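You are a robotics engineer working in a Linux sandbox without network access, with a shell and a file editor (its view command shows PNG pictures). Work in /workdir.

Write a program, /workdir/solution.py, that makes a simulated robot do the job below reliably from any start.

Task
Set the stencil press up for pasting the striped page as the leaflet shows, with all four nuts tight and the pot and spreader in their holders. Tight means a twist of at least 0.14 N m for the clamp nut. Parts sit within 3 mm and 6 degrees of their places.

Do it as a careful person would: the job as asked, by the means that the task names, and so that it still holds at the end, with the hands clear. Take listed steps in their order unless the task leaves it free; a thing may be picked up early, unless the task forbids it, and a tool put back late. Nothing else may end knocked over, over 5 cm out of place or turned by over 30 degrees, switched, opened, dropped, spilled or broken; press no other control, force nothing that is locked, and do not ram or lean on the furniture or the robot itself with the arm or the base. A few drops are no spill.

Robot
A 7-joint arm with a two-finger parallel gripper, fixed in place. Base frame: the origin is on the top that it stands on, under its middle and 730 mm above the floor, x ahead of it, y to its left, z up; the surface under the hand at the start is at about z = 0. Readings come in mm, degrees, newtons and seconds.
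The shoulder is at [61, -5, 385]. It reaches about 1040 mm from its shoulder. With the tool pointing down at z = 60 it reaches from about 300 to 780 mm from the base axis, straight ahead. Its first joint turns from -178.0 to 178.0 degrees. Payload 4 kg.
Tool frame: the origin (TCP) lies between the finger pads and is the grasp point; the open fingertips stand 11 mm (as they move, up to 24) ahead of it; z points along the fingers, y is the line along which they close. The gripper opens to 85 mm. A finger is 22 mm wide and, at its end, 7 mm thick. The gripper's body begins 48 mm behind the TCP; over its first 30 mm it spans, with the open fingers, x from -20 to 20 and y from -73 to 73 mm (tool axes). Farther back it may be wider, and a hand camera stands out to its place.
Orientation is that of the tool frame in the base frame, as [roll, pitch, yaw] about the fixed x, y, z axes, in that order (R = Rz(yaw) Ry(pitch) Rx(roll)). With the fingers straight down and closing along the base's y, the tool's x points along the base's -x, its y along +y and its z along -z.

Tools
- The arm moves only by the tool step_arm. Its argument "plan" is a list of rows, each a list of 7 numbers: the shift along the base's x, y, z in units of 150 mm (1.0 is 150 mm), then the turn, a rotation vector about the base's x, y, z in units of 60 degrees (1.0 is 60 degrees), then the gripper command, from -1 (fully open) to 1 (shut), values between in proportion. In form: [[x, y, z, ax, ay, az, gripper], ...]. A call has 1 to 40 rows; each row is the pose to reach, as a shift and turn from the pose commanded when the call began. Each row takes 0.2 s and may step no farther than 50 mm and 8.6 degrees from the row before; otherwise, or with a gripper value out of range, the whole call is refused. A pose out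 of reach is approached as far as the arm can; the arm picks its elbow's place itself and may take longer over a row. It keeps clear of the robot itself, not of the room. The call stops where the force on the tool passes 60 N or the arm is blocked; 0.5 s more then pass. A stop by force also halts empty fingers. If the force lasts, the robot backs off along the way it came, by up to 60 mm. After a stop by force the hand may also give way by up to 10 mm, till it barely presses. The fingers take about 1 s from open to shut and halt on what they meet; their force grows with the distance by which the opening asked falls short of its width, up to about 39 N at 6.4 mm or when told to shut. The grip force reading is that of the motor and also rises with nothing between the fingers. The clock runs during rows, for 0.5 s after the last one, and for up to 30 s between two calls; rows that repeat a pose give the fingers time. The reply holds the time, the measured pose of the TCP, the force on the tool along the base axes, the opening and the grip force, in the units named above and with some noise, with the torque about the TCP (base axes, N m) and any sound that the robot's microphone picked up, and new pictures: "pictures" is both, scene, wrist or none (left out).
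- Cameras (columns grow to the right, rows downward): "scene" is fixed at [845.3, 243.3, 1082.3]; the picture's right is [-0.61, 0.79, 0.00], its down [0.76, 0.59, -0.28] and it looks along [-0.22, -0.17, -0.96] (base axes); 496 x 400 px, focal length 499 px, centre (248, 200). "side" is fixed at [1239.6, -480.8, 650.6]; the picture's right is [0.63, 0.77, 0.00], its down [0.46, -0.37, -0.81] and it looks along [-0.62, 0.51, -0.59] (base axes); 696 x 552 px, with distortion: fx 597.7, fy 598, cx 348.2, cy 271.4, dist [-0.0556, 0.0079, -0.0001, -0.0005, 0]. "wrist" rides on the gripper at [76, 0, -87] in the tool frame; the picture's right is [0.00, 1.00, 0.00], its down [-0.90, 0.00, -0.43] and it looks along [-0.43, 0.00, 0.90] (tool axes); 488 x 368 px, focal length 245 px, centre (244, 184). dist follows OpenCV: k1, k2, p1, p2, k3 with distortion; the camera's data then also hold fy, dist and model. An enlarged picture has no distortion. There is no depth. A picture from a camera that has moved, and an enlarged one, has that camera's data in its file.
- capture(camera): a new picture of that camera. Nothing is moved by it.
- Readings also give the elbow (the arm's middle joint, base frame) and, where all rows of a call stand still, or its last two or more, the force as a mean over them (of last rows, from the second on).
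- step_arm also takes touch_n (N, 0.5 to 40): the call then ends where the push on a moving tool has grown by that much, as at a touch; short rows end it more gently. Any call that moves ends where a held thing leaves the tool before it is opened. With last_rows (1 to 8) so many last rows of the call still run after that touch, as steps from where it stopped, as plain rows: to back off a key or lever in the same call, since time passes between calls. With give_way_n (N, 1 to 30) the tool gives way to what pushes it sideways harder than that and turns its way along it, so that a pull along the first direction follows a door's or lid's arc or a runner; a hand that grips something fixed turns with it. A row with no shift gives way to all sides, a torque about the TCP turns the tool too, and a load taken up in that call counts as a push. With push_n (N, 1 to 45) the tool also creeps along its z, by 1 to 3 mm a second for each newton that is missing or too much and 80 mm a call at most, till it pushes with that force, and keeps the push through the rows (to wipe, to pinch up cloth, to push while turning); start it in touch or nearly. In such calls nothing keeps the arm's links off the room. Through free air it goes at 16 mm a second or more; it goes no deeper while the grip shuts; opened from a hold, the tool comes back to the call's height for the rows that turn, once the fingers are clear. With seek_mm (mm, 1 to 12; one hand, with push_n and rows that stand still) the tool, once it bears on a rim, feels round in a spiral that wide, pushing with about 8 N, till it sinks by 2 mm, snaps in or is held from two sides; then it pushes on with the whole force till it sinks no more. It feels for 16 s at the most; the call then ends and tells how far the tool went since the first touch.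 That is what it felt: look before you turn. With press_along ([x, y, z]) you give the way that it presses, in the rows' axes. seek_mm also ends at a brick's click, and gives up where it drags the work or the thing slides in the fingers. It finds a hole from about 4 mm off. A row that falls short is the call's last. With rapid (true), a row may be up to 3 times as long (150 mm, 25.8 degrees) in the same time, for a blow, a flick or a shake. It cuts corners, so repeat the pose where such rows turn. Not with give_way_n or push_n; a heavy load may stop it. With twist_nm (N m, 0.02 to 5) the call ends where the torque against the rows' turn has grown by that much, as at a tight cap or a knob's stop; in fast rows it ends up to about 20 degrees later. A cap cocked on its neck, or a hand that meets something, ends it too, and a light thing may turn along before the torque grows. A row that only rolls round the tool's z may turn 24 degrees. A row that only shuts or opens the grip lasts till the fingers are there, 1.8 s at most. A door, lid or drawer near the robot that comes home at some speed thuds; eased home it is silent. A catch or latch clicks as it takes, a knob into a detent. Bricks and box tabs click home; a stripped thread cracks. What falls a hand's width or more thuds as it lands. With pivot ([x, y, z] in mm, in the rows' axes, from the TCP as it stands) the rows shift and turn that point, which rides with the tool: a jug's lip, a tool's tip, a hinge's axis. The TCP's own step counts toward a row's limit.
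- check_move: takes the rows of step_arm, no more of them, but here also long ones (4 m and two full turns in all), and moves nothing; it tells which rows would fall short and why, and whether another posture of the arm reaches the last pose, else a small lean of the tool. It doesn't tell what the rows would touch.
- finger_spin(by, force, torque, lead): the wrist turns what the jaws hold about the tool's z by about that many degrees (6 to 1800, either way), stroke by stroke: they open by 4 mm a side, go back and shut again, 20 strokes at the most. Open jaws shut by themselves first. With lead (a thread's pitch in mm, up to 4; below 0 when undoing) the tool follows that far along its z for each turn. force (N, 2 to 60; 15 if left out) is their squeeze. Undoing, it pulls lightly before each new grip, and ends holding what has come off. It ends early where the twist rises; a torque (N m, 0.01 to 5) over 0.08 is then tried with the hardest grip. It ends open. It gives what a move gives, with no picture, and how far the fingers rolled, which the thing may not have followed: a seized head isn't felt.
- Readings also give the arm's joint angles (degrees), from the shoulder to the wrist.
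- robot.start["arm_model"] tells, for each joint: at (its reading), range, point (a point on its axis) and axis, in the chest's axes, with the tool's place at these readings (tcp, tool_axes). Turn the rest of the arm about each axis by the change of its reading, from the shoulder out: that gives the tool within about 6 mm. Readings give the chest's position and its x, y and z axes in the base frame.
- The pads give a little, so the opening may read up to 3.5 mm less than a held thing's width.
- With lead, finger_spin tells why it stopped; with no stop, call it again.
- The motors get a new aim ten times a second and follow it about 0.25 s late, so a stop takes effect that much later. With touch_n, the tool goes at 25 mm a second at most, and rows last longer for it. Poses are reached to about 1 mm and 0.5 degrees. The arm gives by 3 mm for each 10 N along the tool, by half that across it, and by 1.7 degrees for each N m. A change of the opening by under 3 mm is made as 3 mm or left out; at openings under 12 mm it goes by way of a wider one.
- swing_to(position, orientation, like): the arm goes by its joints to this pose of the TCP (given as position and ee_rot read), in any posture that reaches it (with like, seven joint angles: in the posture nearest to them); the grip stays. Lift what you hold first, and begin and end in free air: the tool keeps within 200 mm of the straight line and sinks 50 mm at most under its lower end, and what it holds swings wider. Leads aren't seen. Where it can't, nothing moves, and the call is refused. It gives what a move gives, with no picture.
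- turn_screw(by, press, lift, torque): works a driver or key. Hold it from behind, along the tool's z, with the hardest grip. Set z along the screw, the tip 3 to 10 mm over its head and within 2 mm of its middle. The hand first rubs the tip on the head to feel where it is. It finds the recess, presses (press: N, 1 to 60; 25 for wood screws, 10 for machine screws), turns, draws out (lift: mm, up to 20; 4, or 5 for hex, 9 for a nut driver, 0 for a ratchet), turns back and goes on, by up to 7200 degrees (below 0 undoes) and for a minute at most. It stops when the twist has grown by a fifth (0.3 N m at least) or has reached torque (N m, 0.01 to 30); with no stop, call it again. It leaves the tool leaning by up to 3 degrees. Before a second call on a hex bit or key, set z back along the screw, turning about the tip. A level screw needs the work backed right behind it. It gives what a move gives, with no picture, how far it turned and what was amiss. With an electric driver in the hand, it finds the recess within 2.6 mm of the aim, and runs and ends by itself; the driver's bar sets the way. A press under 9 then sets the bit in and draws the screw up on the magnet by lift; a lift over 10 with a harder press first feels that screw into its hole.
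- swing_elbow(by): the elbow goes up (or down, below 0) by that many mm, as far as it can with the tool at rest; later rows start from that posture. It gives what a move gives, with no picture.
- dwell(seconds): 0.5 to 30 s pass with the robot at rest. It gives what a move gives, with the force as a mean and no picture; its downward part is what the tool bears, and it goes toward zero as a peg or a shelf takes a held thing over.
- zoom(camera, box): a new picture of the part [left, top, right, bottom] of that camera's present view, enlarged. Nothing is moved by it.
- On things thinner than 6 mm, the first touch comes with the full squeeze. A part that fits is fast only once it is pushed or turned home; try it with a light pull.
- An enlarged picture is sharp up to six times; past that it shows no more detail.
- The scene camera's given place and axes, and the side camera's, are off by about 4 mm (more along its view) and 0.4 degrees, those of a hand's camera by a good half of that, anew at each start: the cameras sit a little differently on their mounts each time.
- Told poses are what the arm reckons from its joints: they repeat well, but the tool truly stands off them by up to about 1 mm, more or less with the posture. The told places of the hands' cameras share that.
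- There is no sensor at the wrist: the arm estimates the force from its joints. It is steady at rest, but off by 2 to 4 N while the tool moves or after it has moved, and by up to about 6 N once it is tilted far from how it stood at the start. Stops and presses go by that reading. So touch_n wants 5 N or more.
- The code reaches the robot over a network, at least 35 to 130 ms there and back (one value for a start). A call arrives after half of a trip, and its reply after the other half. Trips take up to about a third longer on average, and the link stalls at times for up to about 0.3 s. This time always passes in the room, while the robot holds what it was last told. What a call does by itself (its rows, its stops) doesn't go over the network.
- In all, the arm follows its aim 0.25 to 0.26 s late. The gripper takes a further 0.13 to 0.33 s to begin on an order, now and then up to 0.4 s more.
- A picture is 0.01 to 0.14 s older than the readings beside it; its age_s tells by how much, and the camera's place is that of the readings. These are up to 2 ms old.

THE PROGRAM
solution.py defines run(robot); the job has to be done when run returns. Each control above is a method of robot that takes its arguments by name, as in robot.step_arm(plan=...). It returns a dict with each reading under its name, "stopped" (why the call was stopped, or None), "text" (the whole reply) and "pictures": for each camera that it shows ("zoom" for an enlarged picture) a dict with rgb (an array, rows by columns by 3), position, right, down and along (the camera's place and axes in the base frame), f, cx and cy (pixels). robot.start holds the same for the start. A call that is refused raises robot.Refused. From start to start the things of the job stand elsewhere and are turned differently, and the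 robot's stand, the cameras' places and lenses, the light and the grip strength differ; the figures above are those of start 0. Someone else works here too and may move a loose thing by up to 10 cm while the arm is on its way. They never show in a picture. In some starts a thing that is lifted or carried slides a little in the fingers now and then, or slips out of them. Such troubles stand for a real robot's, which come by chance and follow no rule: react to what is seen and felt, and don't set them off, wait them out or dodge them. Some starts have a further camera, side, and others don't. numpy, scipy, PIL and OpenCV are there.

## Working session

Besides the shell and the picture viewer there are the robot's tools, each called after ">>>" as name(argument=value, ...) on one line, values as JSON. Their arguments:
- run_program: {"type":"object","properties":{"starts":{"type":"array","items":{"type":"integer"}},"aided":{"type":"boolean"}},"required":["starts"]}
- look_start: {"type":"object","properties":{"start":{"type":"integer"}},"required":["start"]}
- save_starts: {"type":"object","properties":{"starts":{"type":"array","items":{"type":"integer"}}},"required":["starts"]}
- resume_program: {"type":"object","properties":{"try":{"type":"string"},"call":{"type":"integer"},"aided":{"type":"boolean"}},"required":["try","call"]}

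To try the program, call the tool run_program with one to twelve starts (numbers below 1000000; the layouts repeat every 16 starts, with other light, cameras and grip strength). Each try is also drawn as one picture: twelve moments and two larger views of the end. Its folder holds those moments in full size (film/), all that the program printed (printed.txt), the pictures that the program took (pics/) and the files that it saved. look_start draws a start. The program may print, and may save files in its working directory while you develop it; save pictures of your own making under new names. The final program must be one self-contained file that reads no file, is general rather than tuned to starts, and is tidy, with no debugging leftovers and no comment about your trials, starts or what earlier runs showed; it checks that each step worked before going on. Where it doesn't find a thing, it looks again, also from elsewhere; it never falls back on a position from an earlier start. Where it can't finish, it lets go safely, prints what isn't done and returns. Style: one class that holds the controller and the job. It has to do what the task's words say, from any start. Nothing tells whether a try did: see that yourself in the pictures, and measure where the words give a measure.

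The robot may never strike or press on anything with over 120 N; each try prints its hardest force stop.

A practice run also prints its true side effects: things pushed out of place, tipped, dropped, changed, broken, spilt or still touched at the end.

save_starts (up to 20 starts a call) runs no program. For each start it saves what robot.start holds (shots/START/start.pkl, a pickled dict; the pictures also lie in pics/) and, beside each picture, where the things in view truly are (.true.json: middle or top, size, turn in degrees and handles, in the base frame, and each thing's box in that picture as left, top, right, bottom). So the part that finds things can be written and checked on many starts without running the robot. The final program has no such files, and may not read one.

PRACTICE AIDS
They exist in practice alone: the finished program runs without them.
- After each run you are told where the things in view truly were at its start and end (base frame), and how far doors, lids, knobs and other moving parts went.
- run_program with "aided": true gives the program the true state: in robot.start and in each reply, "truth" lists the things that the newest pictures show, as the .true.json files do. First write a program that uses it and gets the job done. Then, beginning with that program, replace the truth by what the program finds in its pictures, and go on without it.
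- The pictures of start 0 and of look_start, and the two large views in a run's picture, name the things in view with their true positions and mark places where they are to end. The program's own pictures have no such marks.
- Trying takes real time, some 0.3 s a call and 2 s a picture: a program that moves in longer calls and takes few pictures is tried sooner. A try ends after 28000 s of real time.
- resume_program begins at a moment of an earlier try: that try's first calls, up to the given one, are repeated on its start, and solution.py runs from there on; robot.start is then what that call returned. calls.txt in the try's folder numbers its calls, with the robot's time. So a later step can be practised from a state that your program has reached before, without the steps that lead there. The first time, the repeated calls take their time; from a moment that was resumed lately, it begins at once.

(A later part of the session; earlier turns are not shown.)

```bash
cd /workdir && cat src/10_head* src/15_looks* src/17_grips* src/20_arm*
```

```text
"""Sets the stencil press up as its leaflet shows.

Every part is found by fitting a model of its edges to pictures of the hand camera, which is
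first calibrated on the press. Grasps are planned against a model of the room, and each part is
measured again in the hand and at its place. Lengths are mm, angles degrees, poses 4 x 4.
The press frame lies on the table under the middle of the press, with y towards the leaflet.
"""
from functools import lru_cache
from itertools import product
from types import SimpleNamespace as Record

import cv2
import numpy as np
from scipy.spatial.transform import Rotation

X, Y, Z = np.eye(3)
LEAST_SCORE, SURE = 0.55, 0.72
SWELL = 0.15
TWISTS = (0.2, 0.17, 0.15)
ARCHES = (0, 4, 8, 13, 20, 28, 38)


# ---------------------------------------------------------------- poses

def shift(*offset):
    pose = np.eye(4)
    pose[:3, 3] = np.ravel(offset)
    return pose


def turn(axis, angle=1.0):
    pose = np.eye(4)
    pose[:3, :3] = cv2.Rodrigues(np.radians(angle) * np.asarray(axis, float))[0]
    return pose


def inverse(pose):
    return np.linalg.inv(pose)


def carry(pose, points):
    return np.asarray(points, float) @ pose[:3, :3].T + pose[:3, 3]


def unit(vectors):
    return vectors / np.maximum(np.linalg.norm(vectors, axis=-1, keepdims=True), 1e-9)


def angle_between(a, b):
    return np.degrees(np.arctan2(np.linalg.norm(np.cross(a, b)), np.dot(a, b)))


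def difference(start, end):
    """The shift and the rotation vector that lead from one pose to another."""
    spin = Rotation.from_matrix(end[:3, :3] @ start[:3, :3].T).as_rotvec(degrees=True)
    return end[:3, 3] - start[:3, 3], spin


def moved(pose, offset, spin=(0, 0, 0)):
    """The pose shifted, and turned about its own origin, along the base's axes."""
    result = turn(spin) @ pose
    result[:3, 3] = pose[:3, 3] + offset
    return result


def aimed(pose, column, direction):
    """The pose after the least turn that lays one of its axes along a direction."""
    axis = pose[:3, column]
    return moved(pose, 0, unit(np.cross(axis, direction)) * angle_between(axis, direction))


def distance(a, b):
    """How far apart the origins of two poses are."""
    return np.linalg.norm(a[:3, 3] - b[:3, 3])


# ---------------------------------------------------------------- solids

def box(x0, x1, y0, y1, z0, z1):
    return [(x0 + x1) / 2, (y0 + y1) / 2, (z0 + z1) / 2,
            abs(x1 - x0) / 2, abs(y1 - y0) / 2, abs(z1 - z0) / 2, 0]


def cylinder(x, y, radius, z0, z1):
    return [x, y, (z0 + z1) / 2, radius, radius, abs(z1 - z0) / 2, 1]


def posed(solids, pose):
    """Rows of [middle, half sizes, round or not, axes] in the frame that the pose is given in."""
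    solids = np.array(solids, float)
    axes = np.tile(pose[:3, :3].ravel(), (len(solids), 1))
    return np.hstack([carry(pose, solids[:, :3]), solids[:, 3:7], axes])


def within(solids, points):
    """The points in the frame of each solid."""
    return (points[None] - solids[:, None, :3]) @ solids[:, 7:].reshape(-1, 3, 3)


def gaps(solids, points):
    """The signed distance of each point (columns) from each solid (rows)."""
    local = within(solids, points)
    beyond = np.abs(local) - solids[:, None, 3:6]
    rounds = solids[:, 6] > 0
    beyond[rounds, :, 0] = np.linalg.norm(local[rounds, :, :2], axis=2) - solids[rounds, 3:4]
    beyond[rounds, :, 1] = -1e3
    return np.linalg.norm(np.maximum(beyond, 0), axis=2) + np.minimum(beyond.max(2), 0)


def clearance(solids, points, limit=60.0):
    """The least distance between points and solids, up to a limit."""
    middle = points.mean(0)
    radius = np.linalg.norm(points - middle, axis=1).max()
    near = gaps(solids, middle[None])[:, 0] < radius + limit
    return min(gaps(solids[near], points).min(), limit) if near.any() else limit


def hidden(solids, eye, points):
    """Which points have a solid between themselves and the eye."""
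    start = within(solids, eye[None])
    ray = within(solids, points) - start
    ray[np.abs(ray) < 1e-9] = 1e-9
    half = solids[:, None, 3:6]
    first, last = (-np.sign(ray) * half - start) / ray, (np.sign(ray) * half - start) / ray
    enter, leave = first.max(2), last.min(2)
    rounds = solids[:, 6] > 0
    flat_start, flat_ray = start[rounds, :, :2], ray[rounds, :, :2]
    a, b = (flat_ray ** 2).sum(2), (flat_start * flat_ray).sum(2)
    root = b * b - a * ((flat_start ** 2).sum(2) - solids[rounds, 3:4] ** 2)
    width = np.sqrt(np.maximum(root, 0))
    enter[rounds] = np.maximum(enter[rounds], (-b - width) / a)
    leave[rounds] = np.minimum(leave[rounds], (-b + width) / a)
    return ((enter < leave) & (enter < 1) & (enter > 0)).any(0)


def surface(solids, spacing):
    """Points all over the surfaces of solids."""
    points = []
    for *middle, hx, hy, hz, is_round in solids:
        counts = [int(np.ceil(2 * half / spacing)) + 1 for half in (hx, hy, hz)]
        cube = np.array(list(product(*(np.linspace(-1, 1, count) for count in counts))))
        cube = cube[np.abs(cube).max(1) == 1]
        if is_round:
            cube[:, :2] = unit(cube[:, :2]) * np.abs(cube[:, :2]).max(1, keepdims=True)
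        points.append(cube * [hx, hy, hz] + middle)
    return np.vstack(points)


# ---------------------------------------------------------------- edges
# An edge sample is a row of: point, tangent, the normals of its two faces, the way outward,
# the change of colour to expect on that way (weights of red, green and blue), and its sort.

PRINTED, SHARP, OUTLINE = range(3)
ANY = (0, 0, 0)
DARK = (1 / 3, 1 / 3, 1 / 3)
LIGHT = (-1 / 3, -1 / 3, -1 / 3)
RED = (-0.7, 0.7, 0)
TEAL = (1, -0.7, -0.3)
YELLOW = (-0.15, -0.75, 0.9)
NOT_PINK = (0.8, -0.8, 0)


def circle(x, y, radius, count=32):
    angles = np.arange(count) * 2 * np.pi / count
    normals = np.stack([np.cos(angles), np.sin(angles), 0 * angles], 1)
    return [x, y, 0] + radius * normals, normals


def polygon(corners, spacing, margin=2.0):
    """Points and outward normals along a polygon that runs anticlockwise."""
    corners = np.array([[x, y, 0.0] for x, y in corners])
    points, normals = [], []
    for start, end in zip(corners, np.roll(corners, -1, 0)):
        length, along = np.linalg.norm(end - start), unit(end - start)
        for run in np.linspace(margin, length - margin, max(5, int(length / spacing))):
            points.append(start + run * along)
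            normals.append(np.cross(along, Z))
    return np.array(points), np.array(normals)


def rectangle(x0, x1, y0, y1, spacing, margin=2.0):
    return polygon([(x0, y0), (x1, y0), (x1, y1), (x0, y1)], spacing, margin)


def samples(points, tangents, face_a, face_b, outward, colour, sort):
    columns = np.broadcast_arrays(points, tangents, face_a, face_b, outward, np.array(colour))
    return np.hstack([*columns, np.full((len(points), 1), sort)])


def mark(line, z, colour, side=1):
    """A line on a flat face, such as the rim of a hole."""
    points, normals = line
    return samples(points + z * Z, np.cross(Z, normals), side * Z, side * Z, normals, colour,
                   PRINTED)


def rim(line, z, side, colour, sort=SHARP):
    """The top (side 1) or bottom (side -1) edge of an upright wall."""
    points, normals = line
    return samples(points + z * Z, np.cross(Z, normals), side * Z, normals, normals + side * Z,
                   colour, sort)


def wall(x, y, radius, heights, colour):
    """The two lines along which a round wall is seen in outline."""
    points, normals = circle(x, y, radius, 36)
    before, after = carry(turn(Z, -5), normals), carry(turn(Z, 5), normals)
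    return np.vstack([samples(points + z * Z, Z, before, after, normals, colour, OUTLINE)
                      for z in heights])


def relaid(edges, pose):
    edges = edges.copy()
    edges[:, :15] = (edges[:, :15].reshape(-1, 5, 3) @ pose[:3, :3].T).reshape(-1, 15)
    edges[:, :3] += pose[:3, 3]
    return edges


def shape(solids, edges, spacing=4.0):
    skin = surface(solids, spacing)
    return Record(solids=solids, edges=np.vstack(edges), skin=skin,
                  radius=np.linalg.norm(skin, axis=1).max())


# ---------------------------------------------------------------- the kit

STUDS = [(-111, 24), (41, 24), (-111, -60), (41, -60)]
PIN_HOLES = [(-77, 78), (7, 78)]
WELL, SOCKET = (97, 40), (97, -55)
BOARD_TOP, RECESS_FLOOR, PRESS_TOP, SOCKET_TOP, STUD_TOP = 8, 19, 22, 38, 47
WELL_FLOOR, SOCKET_FLOOR = 11, 11.5
LEAFLET_FACE = turn(X, 60) @ shift(0, 0, 3)
LEAFLET_PICTURES = [[(56, 16), (146, 16), (146, 86), (56, 86)],
                    [(-159, 39), (-63, 19), (-40, 72), (-133, 93)]]
BLADE = [(-4, 29), (4, 29), (9.9, 38), (7.8, 64), (-7.8, 64), (-9.9, 38)]
BOTH_SIDES = (1, -1)

SHAPES = {
    "press": shape(
        [box(-133, 133, -102, 102, BOARD_TOP, RECESS_FLOOR),
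         box(-133, -93, -102, 102, 15, PRESS_TOP), box(23, 133, -102, 102, 15, PRESS_TOP),
         box(-93, 23, -102, -89, 15, PRESS_TOP), box(-93, 23, 91, 102, 15, PRESS_TOP),
         cylinder(*SOCKET, 12, PRESS_TOP, SOCKET_TOP),
         *(cylinder(*stud, 3, PRESS_TOP, STUD_TOP - 1) for stud in STUDS)],
        [rim(rectangle(-133, 133, -102, 102, 5), PRESS_TOP, 1, NOT_PINK),
         mark(rectangle(-93, 23, -89, 91, 6), PRESS_TOP, DARK),
         mark(circle(*WELL, 27.6), PRESS_TOP, ANY),
         rim(circle(*SOCKET, 12), SOCKET_TOP, 1, TEAL),
         wall(*SOCKET, 12, range(25, 37, 2), TEAL),
         mark(circle(*SOCKET, 6.7, 20), SOCKET_TOP, DARK),
         *(mark(circle(*hole, 3.43, 16), RECESS_FLOOR, DARK) for hole in PIN_HOLES),
         *(mark(circle(*stud, 2.02, 12), STUD_TOP, ANY) for stud in STUDS),
         *(wall(*stud, 3, np.arange(38, 44.1, 1.5), ANY) for stud in STUDS)], 30),
    "leaflet": shape(
        [box(-212, 212, 0, 306, -12, 0)],
        [relaid(mark(polygon(corners, 5), 0, DARK), LEAFLET_FACE) for corners in LEAFLET_PICTURES]
        + [relaid(mark(circle(133, 63, 8.5), 0, DARK), LEAFLET_FACE)], 100),
    "page": shape(
        [box(-57, 57, -89, 89, 0, 2.8), box(-15, 15, 70, 84, 2.8, 15)],
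        [mark(rectangle(-52.6, 52.6, -85.2, 63, 4), 3, LIGHT),
         rim(rectangle(-56.7, 56.7, -88.7, 88.7, 6), 2.6, 1, ANY, OUTLINE),
         rim(rectangle(-56.7, 56.7, -88.7, 88.7, 6), 0.2, -1, ANY, OUTLINE),
         *(mark(circle(x, 77, 3.7, 24), 2.8, ANY) for x in (-42, 42))], 9),
    "stencil": shape(
        [box(-88, 88, -62, 62, 0, 3), box(-15, 15, -62, -50, 3, 15)],
        [rim(rectangle(-87.8, 87.8, -61.8, 61.8, 4, 5), 2.8, 1, TEAL, OUTLINE),
         rim(rectangle(-87.8, 87.8, -61.8, 61.8, 4, 5), 0.2, -1, TEAL, OUTLINE),
         rim(rectangle(-14.7, 14.7, -61.7, -50.3, 2), 14.7, 1, ANY, OUTLINE),
         mark(rectangle(-50, 50, -50, 50, 6), 3, ANY),
         *(mark(circle(x, y, 3.9, 20), 3, ANY) for x in (-76, 76) for y in (-42, 42))], 9),
    "bar": shape(
        [box(-10, 10, -60, 60, -6, 6)],
        [*(rim(rectangle(-10, 10, -60, 60, 3, 3), 6 * side, side, YELLOW) for side in BOTH_SIDES),
         *(mark(circle(0, y, 3.9, 20), 6 * side, DARK, side)
           for y in (-42, 42) for side in BOTH_SIDES)]),
    "nut": shape(
        [cylinder(0, 0, 11, -3, 6), cylinder(0, 0, 7, -6, -3)],
        [rim(circle(0, 0, 10.85, 48), 6, 1, YELLOW),
         rim(circle(0, 0, 10.85, 48), -3, -1, YELLOW),
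         rim(circle(0, 0, 7, 14), -6, -1, ANY),
         *(mark(circle(0, 0, 3.3, 24), 6 * side, ANY, side) for side in BOTH_SIDES),
         wall(0, 0, 10.95, np.linspace(-2, 5, 7), YELLOW)], 3),
    "pin": shape(
        [cylinder(0, 0, 7, -6, 6), cylinder(0, 0, 3, -15, -6)],
        [rim(circle(0, 0, 6.65), 5.65, 1, RED, OUTLINE),
         rim(circle(0, 0, 6.8), -5.8, -1, RED, OUTLINE),
         wall(0, 0, 6.92, np.linspace(-5, 4, 8), RED),
         wall(0, 0, 3, np.linspace(-13.5, -7, 8), ANY),
         rim(circle(0, 0, 2.8, 20), -14.6, -1, ANY, OUTLINE),
         mark(circle(0, 0, 2.0, 12), -15, ANY, -1)], 2.5),
    "pot": shape(
        [cylinder(0, 0, 26, -22, 22)],
        [rim(circle(0, 0, 25.7, 64), 21.7, 1, DARK, OUTLINE),
         rim(circle(0, 0, 26, 64), 12, -1, DARK),
         wall(0, 0, 26, np.linspace(13, 20, 5), DARK),
         wall(0, 0, 26, np.linspace(-19, 10, 12), ANY),
         rim(circle(0, 0, 25.5, 48), -21.5, -1, ANY, OUTLINE)], 7),
    "spreader": shape(
        [cylinder(0, 0, 6, -39.5, 27), box(-8, 8, -0.8, 0.8, 37, 63.5)],
        [wall(0, 0, 6, np.linspace(-37, 22, 30), ANY),
         rim(circle(0, 0, 4.6, 24), -39.5, -1, ANY, OUTLINE),
         *(relaid(rim(polygon(BLADE, 1.5), 0.9 * side, side, ANY, OUTLINE), turn(X, 90))[5:]
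           for side in BOTH_SIDES)]),
}

# What is fixed round the press: table, board, corner blocks, pin rack, spreader rest, walls.
WALLS = [box(610, 700, -2000, 700, -700, 2000), box(-2000, 700, 620, 700, -700, 2000)]
FIXTURES = [box(-2000, 610, -2000, 620, -50, 0), box(-400, 400, -140, 180, 0, BOARD_TOP),
            *(box(104 * x, 141 * x, 73 * y, 110 * y, BOARD_TOP, 17)
              for x, y in product(BOTH_SIDES, BOTH_SIDES)),
            box(-70, 10, 138, 162, BOARD_TOP, 19),
            *(box(x - 3, x + 3, -8, 20, BOARD_TOP, 15) for x in (210, 259)),
            box(210, 259, 3, 9, BOARD_TOP, 15),
            *(box(x - 3, x + 3, y - 3, y + 3, 15, 20) for x in (210, 259) for y in (-4.5, 16.5)),
            *WALLS]
ANY_PART = box(-450, 400, -190, 200, 0, 40)
SAFE_HEIGHT = 64
BACK = 15
STAND = posed([box(-90, 128, -135, 228, 60, 103), cylinder(0, 0, 115, 0, 60),
               cylinder(60, 0, 52, 100, 440), cylinder(-50, 170, 50, 0, 1500)], np.eye(4))


# ---------------------------------------------------------------- the hand

CAMERA_PLACE = np.array([75.7, 0, -87.3])
CAMERA = shift(CAMERA_PLACE) @ turn(Y, -25.5) @ turn(Z, 90)
WRIST = [box(-20, 20, -68, 68, -90, -48), cylinder(0, 0, 39, -140, -78),
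         box(-60, -35, -19, 19, -128, -76)]
BEHIND_CAMERA = [box(35, 98, -16, 16, -120, -76), box(40, 88, -46, 46, -175, -128),
                 cylinder(0, 0, 47, -355, -140)]


def fingertip(opening):
    """How far the fingertips stand ahead of the TCP."""
    return np.interp(opening, [0, 22, 40, 52, 60, 72, 85], [24.2, 24, 22.6, 20.7, 19.1, 15.8, 11.1])


def fingers(opening):
    """The solids of the two finger ends, and those of their links."""
    inner, tip = opening / 2, fingertip(opening)
    ends, links = [], []
    for side in BOTH_SIDES:
        ends += [box(-11, 11, side * inner, side * (inner + 7.5), tip - 38, tip),
                 box(-8, 8, side * inner, side * (inner + 13), tip - 38, tip - 7)]
        links += [box(-19, 19, side * inner, side * (inner + 28), tip - 56, tip - 36),
                  box(-20, 20, 0, side * min(76, inner + 52), -92, tip - 54)]
    return ends, links


@lru_cache(maxsize=None)
def hand_skin(opening):
    """Points on the finger ends, and points on the rest of the hand."""
    ends, links = fingers(opening)
    return surface(ends, 3.8), surface(links + WRIST + BEHIND_CAMERA, 19)




# ---------------------------------------------------------------- colours
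< truncated lines 360-512 >
...N_HOLES),
            job_step("stencil", -35, -18, PRESS_TOP, 25, 1.0),
            *(job_step("bar", x, -18, 31, 22, 1.0) for x in (-111, 41)),
            *(job_step("nut", *STUDS[k], 43 + THREAD, 4.4, 0.6) for k in (0, 3, 1, 2)),
            job_step("pot", *WELL, WELL_FLOOR + 22, PRESS_TOP - WELL_FLOOR, 1.7),
            job_step("spreader", *SOCKET, SOCKET_FLOOR + 39.5, SOCKET_TOP - SOCKET_FLOOR, 2.0)]


def hold(middle, yaw, width, patch_size, cost=0.0, leans=range(-180, 180, 10), spare=14, tipped=0,
         asides=(0, -4, 4, -8, 8), depths=range(-3, 14)):
    """Two opposite faces of a part: where, how far apart, and the half sizes of their patch."""
    return Record(frame=shift(middle) @ turn(Z, yaw) @ turn(X, 180 - tipped), width=width,
                  cost=cost, patch=patch_size, leans=leans, opening=width + spare,
                  offsets=list(product(asides, depths)))


SLIGHT = range(-60, 61, 10)
ASLANT = [lean + quarter for lean in range(30, 61, 5) for quarter in (-180, -90, 0, 90)]
HOLDS = {
    "page": [*(hold((0, 77, 9), yaw, 14, (10, 6), 0, SLIGHT) for yaw in (0, 180)),
             *(hold((0, 77, 9), yaw, 30, (7, 6), 1, SLIGHT) for yaw in (90, 270))],
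    "stencil": [*(hold((0, -56, 9), yaw, 12, (10, 6), 0, SLIGHT) for yaw in (0, 180)),
                *(hold((0, -56, 9), yaw, 30, (6, 6), 1, SLIGHT) for yaw in (90, 270))],
    "bar": [*(hold((0, y, 0), 90, 20, (10, 6), abs(y) / 25, SLIGHT) for y in (0, -25, 25)),
            hold((0, 0, 0), 90, 20, (10, 6), 1.5, SLIGHT, 5),
            hold((0, 0, 3.5), 90, 20, (10, 2.5), 7, SLIGHT, depths=range(-6, 1)),
            hold((0, 0, 0), 90, 12, (10, 10), 3, SLIGHT, 5, tipped=90)],
    "nut": [hold((0, 0, 1.5), 0, 22, (0, 4.5)), hold((0, 0, 1.5), 0, 22, (0, 4.5), 1.5, spare=6),
            hold((0, 0, 0), 0, 12, (5, 5), 3, [0], tipped=90)],
    "pin": [hold((0, 0, 0), 0, 14, (0, 6), depths=range(-3, 9)),
            hold((0, 0, 0), 0, 14, (0, 6), 1.5, spare=6, depths=range(-3, 9)),
            hold((0, 0, 0), 0, 14, (0, 6), 0.1, ASLANT, asides=range(-6, 7), depths=(-1, 0, 1, 2))],
    "pot": [hold((0, 0, 5), 0, 52, (0, 11), spare=18)],
    "spreader": [hold((0, 0, 2), 90 + roll, 12, (0, 10), abs(roll) / 40 + 2 * (side > 0),
                      range(35 * side, 146 * side, 5 * side), 22)
                 for roll in (0, -30, 30) for side in BOTH_SIDES],
}


@lru_cache(maxsize=None)
def grips(kind):
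    """The ways to hold a part: the tool's pose in its frame, and a cost for a scant hold."""
    rows = []
    for family, (faces, lean) in enumerate((faces, lean) for faces in HOLDS[kind]
                                           for lean in faces.leans):
        contact = np.array(list(product(np.linspace(-1, 1, 5), [0], np.linspace(-0.95, 0.95, 11))))
        contact = carry(turn(Y, -lean), contact * [faces.patch[0], 0, faces.patch[1]])
        for aside, depth in faces.offsets:
            inside = (np.abs(contact[:, 0] + aside) <= 10.5) * (depth - contact[:, 2])
            if np.mean(inside > 0) >= 0.3:
                covered = np.mean(0.5 * (inside > 0) + 0.5 * ramp(inside, 0, 3.5))
                tool = faces.frame @ turn(Y, lean) @ shift(-aside, 0, depth - fingertip(faces.width))
                cost = faces.cost + 5 * (1 - covered) ** 2 + 0.03 * abs(aside) + 0.01 * depth
                rows.append((tool, cost, faces.width, faces.opening, family))
    return Record(**dict(zip(("tool", "cost", "width", "opening", "family"),
                             map(np.array, zip(*rows)))))
class PressSetter:
    """The controller of the arm and the job."""

    def __init__(self, robot):
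        self.robot = robot
        told = self.camera_pose(robot.start["pictures"]["wrist"]) @ inverse(CAMERA)
        self.bias = np.array(robot.start["position"]) - told[:3, 3]
        self.note(robot.start)
        model, chest = robot.start["arm_model"], robot.start["chest position"]
        points = np.array(model["point"]) + chest
        self.arm = Record(points=points, axes=unit(np.array(model["axis"])), angles=self.angles,
                          tool=self.tool)
        self.shoulder = np.array([*points[0, :2], chest[2]])
        self.upper_arm = np.linalg.norm(points[3] - points[1])
        self.forearm = np.linalg.norm(points[5] - points[3])
        self.hand_length = np.linalg.norm(self.tool[:3, 3] - points[5])
        self.commanded = self.tool.copy()
        self.grip_command = -1.0
        self.mount = np.eye(4)
        self.white = np.ones(3)
        self.press = None
        self.leaflet = None
        self.parts = []
        self.held = None
        self.shunned = []
        self.steps = job_steps()

    # ------------------------------------------------------------ kinematics

    def posture(self, poses):
        """Azimuth, shoulder, elbow, wrist swing (two) and wrist twist for one pose or many."""
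        x, y, z = (poses[..., :3, 3] - self.hand_length * poses[..., :3, 2] - self.shoulder).T
        a, b = self.upper_arm, self.forearm
        elbow = np.arccos(np.clip((x * x + y * y + z * z - a * a - b * b) / (2 * a * b), -1, 1))
        pitch = np.arctan2(np.hypot(x, y), z) - np.arctan2(b * np.sin(elbow), a + b * np.cos(elbow))
        azimuth = np.arctan2(y, x)
        forearm = Rotation.from_euler("ZY", np.stack([azimuth, pitch + elbow], -1)).as_matrix()
        wrist = np.swapaxes(forearm, -1, -2) @ poses[..., :3, :3]
        swing = unit(np.stack([-wrist[..., 1, 2], wrist[..., 0, 2]], -1))
        swing *= np.arccos(np.clip(wrist[..., 2, 2:], -1, 1))
        twist = np.arctan2(wrist[..., 1, 0] - wrist[..., 0, 1], -wrist[..., 0, 0] - wrist[..., 1, 1])
        return np.degrees(np.stack([azimuth, pitch, elbow, *swing.T, twist], -1))

    def chain(self, angles):
        """The tool's pose, and points along the upper arm and the forearm, at joint angles."""
        motion, joints = np.eye(4), []
        for point, axis, change in zip(self.arm.points, self.arm.axes, angles - self.arm.angles):
            joints.append(carry(motion, point))
            motion = motion @ shift(point) @ turn(axis, change) @ shift(-point)
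        return Record(tool=motion @ self.arm.tool, upper_arm=np.linspace(joints[1], joints[3], 10),
                      forearm=np.linspace(joints[3], joints[5], 10))

    @staticmethod
    def wrist_angles(posture, side):
        """The wrist's three joints when the middle one is bent to one side or the other, and how
        near that brings the two others to their limits."""
        swing_x, swing_y, twist = posture[..., 3:].T
        roll = np.degrees(np.arctan2(side * swing_x, side * swing_y))
        return Record(angles=[roll, side * np.hypot(swing_x, swing_y), twist - roll],
                      wound=np.maximum(1.3 * np.abs(roll), np.abs(twist - roll)))

    def joint_angles(self, pose):
        """The joint angles for a pose, with the elbow up and the wrist as little wound as may be."""
        posture = self.posture(pose)
        wrist = min((self.wrist_angles(posture, side) for side in BOTH_SIDES),
                    key=lambda one: one.wound)
        return np.array([*posture[:2], 0, posture[2], *wrist.angles])

    def strain(self, poses):
        """A cost that grows towards the limits of the joints, and is endless beyond them."""
        postures = self.posture(poses)
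        azimuth, _, elbow, swing_x, swing_y, twist = postures.T
        bend = np.hypot(swing_x, swing_y)
        wound = np.minimum(*(self.wrist_angles(postures, side).wound for side in BOTH_SIDES))
        within_limits = ((-110 < azimuth) & (azimuth < 95) & (20 < elbow) & (elbow < 143)
                         & (bend < 108) & (np.abs(twist) < 160) & (wound < 165))
        cost = (3 * ramp(-elbow, -45, -20) ** 2 + 4 * ramp(elbow, 125, 143) ** 3
                + ramp(bend, 90, 108) ** 2 + (twist / 160) ** 4 + 0.2 * (twist / 160) ** 2
                + 0.5 * ramp(-bend, -20, 0) + (swing_x / 60) ** 2)
        return np.where(within_limits, cost, np.inf)

    # ------------------------------------------------------------ the room

    def solids(self, without=None):
        """Everything that is known to stand in the room, but for one part or fixed thing."""
        found = [STAND]
        if without != "press":
            found.append(posed(FIXTURES + SHAPES["press"].solids, self.press))
        if self.leaflet is not None and without != "leaflet":
            found.append(posed(SHAPES["leaflet"].solids, self.leaflet @ LEAFLET_FACE))
        found += [posed(SHAPES[part.kind].solids, part.pose) for part in self.parts
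                  if part is not without and part is not self.held]
        return np.vstack(found)

    def hand_fits(self, pose, opening, solids, finger_gap, body_gap):
        ends, body = hand_skin(round(opening))
        return (clearance(solids, carry(pose, ends), finger_gap) >= finger_gap
                and clearance(solids, carry(pose, body), body_gap) >= body_gap)

    def arm_room(self, angles):
        """How much room the two long links have to spare from the leaflet and the walls."""
        arm = self.chain(angles)
        leaflet = posed(SHAPES["leaflet"].solids, self.leaflet @ LEAFLET_FACE)
        return min(gaps(leaflet, np.vstack([arm.upper_arm, arm.forearm])).min() - 68,
                   gaps(posed(WALLS, self.press), arm.forearm).min() - 115)

    # ------------------------------------------------------------ moving

    def note(self, reply):
        self.reading = reply
        self.tool = shift(np.array(reply["position"]) - self.bias)
        self.tool[:3, :3] = Rotation.from_euler("xyz", reply["ee_rot"], degrees=True).as_matrix()
        self.angles = np.array(reply["joint angles"])
        self.opening = reply["opening"]

    def at(self, pose, how_far, angle):
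        offset, spin = difference(self.tool, pose)
        return np.linalg.norm(offset) < how_far and np.linalg.norm(spin) < angle

    def follow(self, poses, **options):
        """Runs through the poses; tells why the arm stopped early, or None."""
        for first in range(0, len(poses), 40):
            chunk = poses[first:first + 40]
            steps = [difference(self.commanded, pose) for pose in chunk]
            plan = [[*(offset / 150).tolist(), *(spin / 60).tolist(), float(self.grip_command)]
                    for offset, spin in steps]
            self.note(self.robot.step_arm(plan=plan, **options))
            if self.reading["stopped"] or not self.at(chunk[-1], 6, 4):
                self.commanded = self.tool.copy()
                return self.reading["stopped"] or "fell short"
            self.commanded = chunk[-1].copy()
        return None

    @staticmethod
    def between(start, end, step):
        offset, spin = difference(start, end)
        count = max(1, int(np.ceil(max(np.linalg.norm(offset) / step, np.linalg.norm(spin) / 8))))
        return [moved(start, offset * k / count, spin * k / count) for k in range(1, count + 1)]

    def glide(self, target, step=15.0, **options):
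        """Goes along a straight line, by so many mm a row."""
        return self.follow(self.between(self.commanded, target, step), **options)

    def set_opening(self, opening):
        command = np.clip(1 - 2 * opening / 85, -1, 1)
        if command != self.grip_command or abs(self.opening - opening) > 3:
            self.grip_command = command
            self.follow([self.commanded])

    def swing(self, angles, target=None):
        """Goes straight by the joints; tells whether the arm got there."""
        pose = self.chain(angles).tool if target is None else target
        orientation = Rotation.from_matrix(pose[:3, :3]).as_euler("xyz", degrees=True)
        try:
            self.note(self.robot.swing_to(position=(pose[:3, 3] + self.bias).tolist(),
                                          orientation=orientation.tolist(), like=angles.tolist()))
        except self.robot.Refused as why:
            print("  REFUSED", why, self.angles, angles)  # DEV
            return False
        self.commanded = (self.tool if self.reading["stopped"] else pose).copy()
        return not self.reading["stopped"]

    def room_finder(self):
        """A function for how far (up to 25 mm) the hand and its load are from everything, known
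        or not, when the tool is at a pose."""
        solids = np.vstack([self.solids(), posed([ANY_PART], self.press)])
        ends, body = hand_skin(round(self.opening))
        clouds = [ends[::4], body]
        if self.held is not None:
            clouds.append(carry(self.held.in_hand, SHAPES[self.held.kind].skin))
        return lambda pose: min(clearance(solids, carry(pose, cloud), 25) for cloud in clouds)

    def route(self, target, arches):
        """Stops, as joint angles, on a way through free air to the target that arches no higher
        than need be; None if there is none."""
        start, end, room = self.angles, self.joint_angles(target), self.room_finder()

        def free(angles):
            pose = self.chain(angles).tool
            gone = np.array([distance(pose, self.tool), distance(pose, target)])
            return (self.arm_room(angles) > least_arm_room
                    and room(pose) > min(22, *(room_at_ends - 3 + 0.15 * gone)))

        def checkpoints(a, b):
            length = distance(self.chain(a).tool, self.chain(b).tool)
            return np.linspace(a, b, int(max(np.abs(b - a).max() / 7, length / 25)) + 2)[1:]

        room_at_ends = np.array([room(self.tool), room(target)])
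        least_arm_room = min(self.arm_room(start) - 3, 0)
        legs = int(np.abs(end - start)[:6].max() / 40) + 1
        for arch, edge in product(arches, (0.1, 0)):
            shares = np.linspace(edge, 1 - edge, legs + 1) if arch else np.arange(1, legs) / legs
            stops = start + np.outer(shares, end - start)
            stops[:, 1] -= arch
            # A stretched wrist would leave it open how its two other joints are to stand.
            stops[:, 5] = np.copysign(np.maximum(np.abs(stops[:, 5]), 6), stops[:, 5])
            corners = [start, *stops, end]
            if all(free(angles) for leg in zip(corners, corners[1:])
                   for angles in checkpoints(*leg)):
                return stops
        return None

    def travel(self, target):
        """Goes through free air to the target; tells whether the tool got there."""
        for attempt in range(3):
            stops = self.route(target, ARCHES[2 * attempt:])
            if stops is None and self.room_finder()(self.tool) < 15:
                self.glide(self.commanded @ shift(0, 0, -35), 7, touch_n=9)
                stops = self.route(target, ARCHES)
            if stops is None:
                return False
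            if all(self.swing(stop) for stop in stops):
                self.swing(self.joint_angles(target), target)
            if self.held is not None and self.opening < 3:
                return False
            if self.at(target, 3.5, 2.5):
                return True
        return False
```

```bash
cd /workdir && cat src/15_looks* | cut -c1-200 | head -100; sed -n 1,60p src/17_grips*
```

```text
# ---------------------------------------------------------------- colours

def ramp(value, low, high):
    return np.clip((value - low) / (high - low), 0, 1)


def tints(colours, spacing):
    """How much each point of a white-balanced plan view is of each of the kit's colours."""
    red, green, blue = np.log(colours + 4).transpose(2, 0, 1)
    warm, cold, light = red - green, blue - green, (red + green + blue) / 3
    around = cv2.medianBlur(np.uint8(np.clip(light * 40, 0, 255)), int(30 / spacing) * 2 + 1) / 40
    brass = ramp(-cold, 0.42, 0.65) * ramp(warm, -0.15, 0)
    return {"pink": ramp(warm + 0.6 * cold, 0.06, 0.24),
            "red": ramp(warm + 0.5 * cold, 0.55, 0.8),
            "reddish": ramp(warm, 0.12, 0.25),
            "brass": brass,
            "wood": ramp(-cold, 0.1, 0.22) * ramp(warm, -0.05, 0.05) * (1 - 0.7 * brass),
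            "teal": ramp(-warm, 0.35, 0.6),
            "mint": ramp(-warm, 0.03, 0.12),
            "black": ramp(np.median(light) - light, 0.55, 0.95),
            "bright": ramp(np.abs(light - around), 0.04, 0.14)}


def plan_grid(x0, x1, y0, y1, spacing, height=0.0):
    xs, ys = np.meshgrid(np.arange(x0, x1 + 0.1, spacing), np.arange(y0, y1 + 0.1, spacing))
    return np.dstack([xs, ys, np.full_like(xs, height, float)])


def looks(height, spacing, yaws, least, *patches):
    """How a thing looks from above: patches of (tint, weight, area, area left out)."""
    return Record(height=height, spacing=spacing, yaws=yaws, least=least, patches=patches)


def patch(x0, x1, y0, y1):
    return box(x0, x1, y0, y1, -99, 99)


def disc(radius):
    return cylinder(0, 0, radius, -99, 99)


def spot(tint, inner, outer):
    return (tint, 1, disc(inner), None), (tint, -0.7, disc(outer + 8), disc(outer))


BOARD_PATCH, PRESS_PATCH = patch(-400, 400, -140, 180), patch(-133, 133, -102, 102)
LOOKS = {
    "press": looks(14, 8, range(0, 360, 3), 0.1,
                   ("pink", 1, BOARD_PATCH, PRESS_PATCH), ("pink", -0.5, PRESS_PATCH, None),
                   ("pink", -0.6, patch(-440, 440, -180, 220), BOARD_PATCH)),
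    "page": looks(11, 3, range(0, 360, 4), 0.45,
                  ("brass", 0.7, patch(-48, 48, -38, -5), None),
                  ("brass", -0.5, patch(-60, 60, -55, 12), patch(-52, 52, -42, -1)),
                  ("mint", 0.3, patch(-48, 48, -75, -42), None)),
    "stencil": looks(11, 3, range(0, 180, 4), 0.35,
                     ("teal", 1, patch(-88, 88, -62, 62), patch(-50, 50, -50, 50)),
                     ("teal", -0.5, patch(-100, 100, -74, 74), patch(-88, 88, -62, 62))),
    "bar": looks(16, 2, range(0, 180, 5), 0.35,
                 ("wood", 1, patch(-9, 9, -58, 58), None),
                 ("wood", -0.4, patch(-22, 22, -72, 72), patch(-13, 13, -62, 62))),
    "nut": looks(14, 2, [0], 0.25, *spot("brass", 11, 17)),
    "pin": looks(20, 1.5, [0], 0.25, *spot("red", 7, 12)),
    "pot": looks(48, 3, [0], 0.25, *spot("black", 24, 34)),
    "spreader": looks(18, 1.5, range(0, 360, 6), 0.35,
                      ("bright", 0.5, patch(-38, 26, -4, 4), None),
                      ("bright", 0.5, patch(38, 62, -7, 7), None),
                      ("bright", -0.4, patch(-50, 74, -18, 18), patch(-42, 66, -9, 9)),
                      ("pink", 0.3, patch(-38, 26, -4, 4), None),
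                      ("pink", -0.3, patch(38, 62, -7, 7), None)),
}

# Points on a part, a tint, how much it counts and whether it should show there.
TELLTALES = {"spreader": (carry(turn(X, 90), plan_grid(-4, 4, 40, 58, 2)).reshape(-1, 3), "pink", 1, 0),
             "pin": (surface([cylinder(0, 0, 5.7, -5.3, 5.3)], 1.5), "reddish", 4, 1)}

# From where the table is looked over: the point aimed at, the distance and the slant.
STATIONS = [(230, 10, 400, 0, 0), (-250, 20, 400, 0, 0), (0, 30, 340, 0, -0.2),
            (-380, 60, 330, 0.3, -0.3), (-200, -90, 300, 0, -0.4), (-200, 170, 300, -0.3, -0.3),
            (200, 170, 300, 0.3, -0.3), (300, -60, 300, -0.3, -0.3), (0, -90, 300, 0, -0.5),
            (0, 150, 300, 0, 0)]


@lru_cache(maxsize=None)
def stamps(kind, yaw):
    """For each tint, the kernel that picks a thing out of a plan view."""
    look = LOOKS[kind]
    reach = max(np.hypot(abs(area[0]) + area[3], abs(area[1]) + area[4])
                for _, _, area, _ in look.patches)
    reach = np.ceil(reach / look.spacing) * look.spacing
    grid = plan_grid(-reach, reach, -reach, reach, look.spacing)
    kernels = {}
    for tint, weight, *areas in look.patches:
        solids = posed([area for area in areas if area], turn(Z, yaw))
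        inside = (gaps(solids, grid.reshape(-1, 3)) <= 0).reshape(-1, *grid.shape[:2])
        mask = inside[0] & ~inside[1:].any(0)
        kernels[tint] = kernels.get(tint, 0) + np.float32(weight * mask / mask.sum())
    return kernels


# ---------------------------------------------------------------- places and grips

def spins(count):
    return [turn(Z, 360 * k / count) for k in range(count)]


# The turns after which a part is as it was.
FLIP = turn(Y, 180)
SYMMETRIES = {"page": spins(1), "stencil": spins(1), "nut": spins(24), "pin": spins(24),
              "pot": spins(24), "spreader": spins(2),
              "bar": spins(2) + [spin @ FLIP for spin in spins(2)]}
ROUND = ("nut", "pin", "pot")


def levelled(kind, pose):
    """The pose after the least turn that lays a part level."""
    up = pose[2, :3]
    upright = np.eye(3)[np.abs(up).argmax()] * np.sign(up[np.abs(up).argmax()])
    if kind in ROUND and abs(up[2]) < 0.5:
        upright = unit(up * [1, 1, 0])
    way = pose[:3, :3] @ upright
    return moved(pose, 0, unit(np.cross(way, Z)) * angle_between(way, Z))


def lying(height):
    return [spin @ shift(0, 0, height) @ turn(Y, 90) for spin in spins(8)]


# The ways in which a part can lie on a level top, the usual one first.
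RESTS = {"page": [np.eye(4)],
         "stencil": spins(2),
         "bar": [shift(0, 0, 6), shift(0, 0, 10) @ turn(Y, 90)],
         "nut": [shift(0, 0, 6), shift(0, 0, 6) @ FLIP, *lying(10.8)],
         "pin": [shift(0, 0, 15), shift(0, 0, 6) @ FLIP, *lying(7)],
         "pot": [shift(0, 0, 22), *(rest @ shift(0, 0, -17) for rest in lying(26))],
         "spreader": [shift(0, 0, 5.5) @ turn(Y, 90) @ turn(Z, 90)]}

# The ways in which a part is put down for a new grip. A bar on edge is let go aslant, and a pin
# does not stand on its shank.
STAGES = {kind: [spin @ RESTS[kind][0] for spin in spins(12)] for kind in RESTS}
STAGES["bar"] += [spin @ shift(0, 0, 13) @ turn(Y, 40) for spin in spins(6)]
STAGES.update(nut=RESTS["nut"], pin=RESTS["pin"][1:], pot=RESTS["pot"][:1])
THREAD = 5.6


def job_step(kind, x, y, z, entry, play):
    """A part's place in the press frame, the length of what guides it there, and its play."""
    return Record(kind=kind, place=shift(x, y, z), entry=entry, play=play, part=None,
                  loose=False)


def job_steps():
    """The steps of the leaflet, in their order. A nut is placed on the top of its thread."""
    return [job_step("page", -35, 1, RECESS_FLOOR, 3, 1.2),
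            *(job_step("pin", *hole, PRESS_TOP + 6, 9, 0.6) for hole in PIN_HOLES),
            job_step("stencil", -35, -18, PRESS_TOP, 25, 1.0),
            *(job_step("bar", x, -18, 31, 22, 1.0) for x in (-111, 41)),
            *(job_step("nut", *STUDS[k], 43 + THREAD, 4.4, 0.6) for k in (0, 3, 1, 2)),
```

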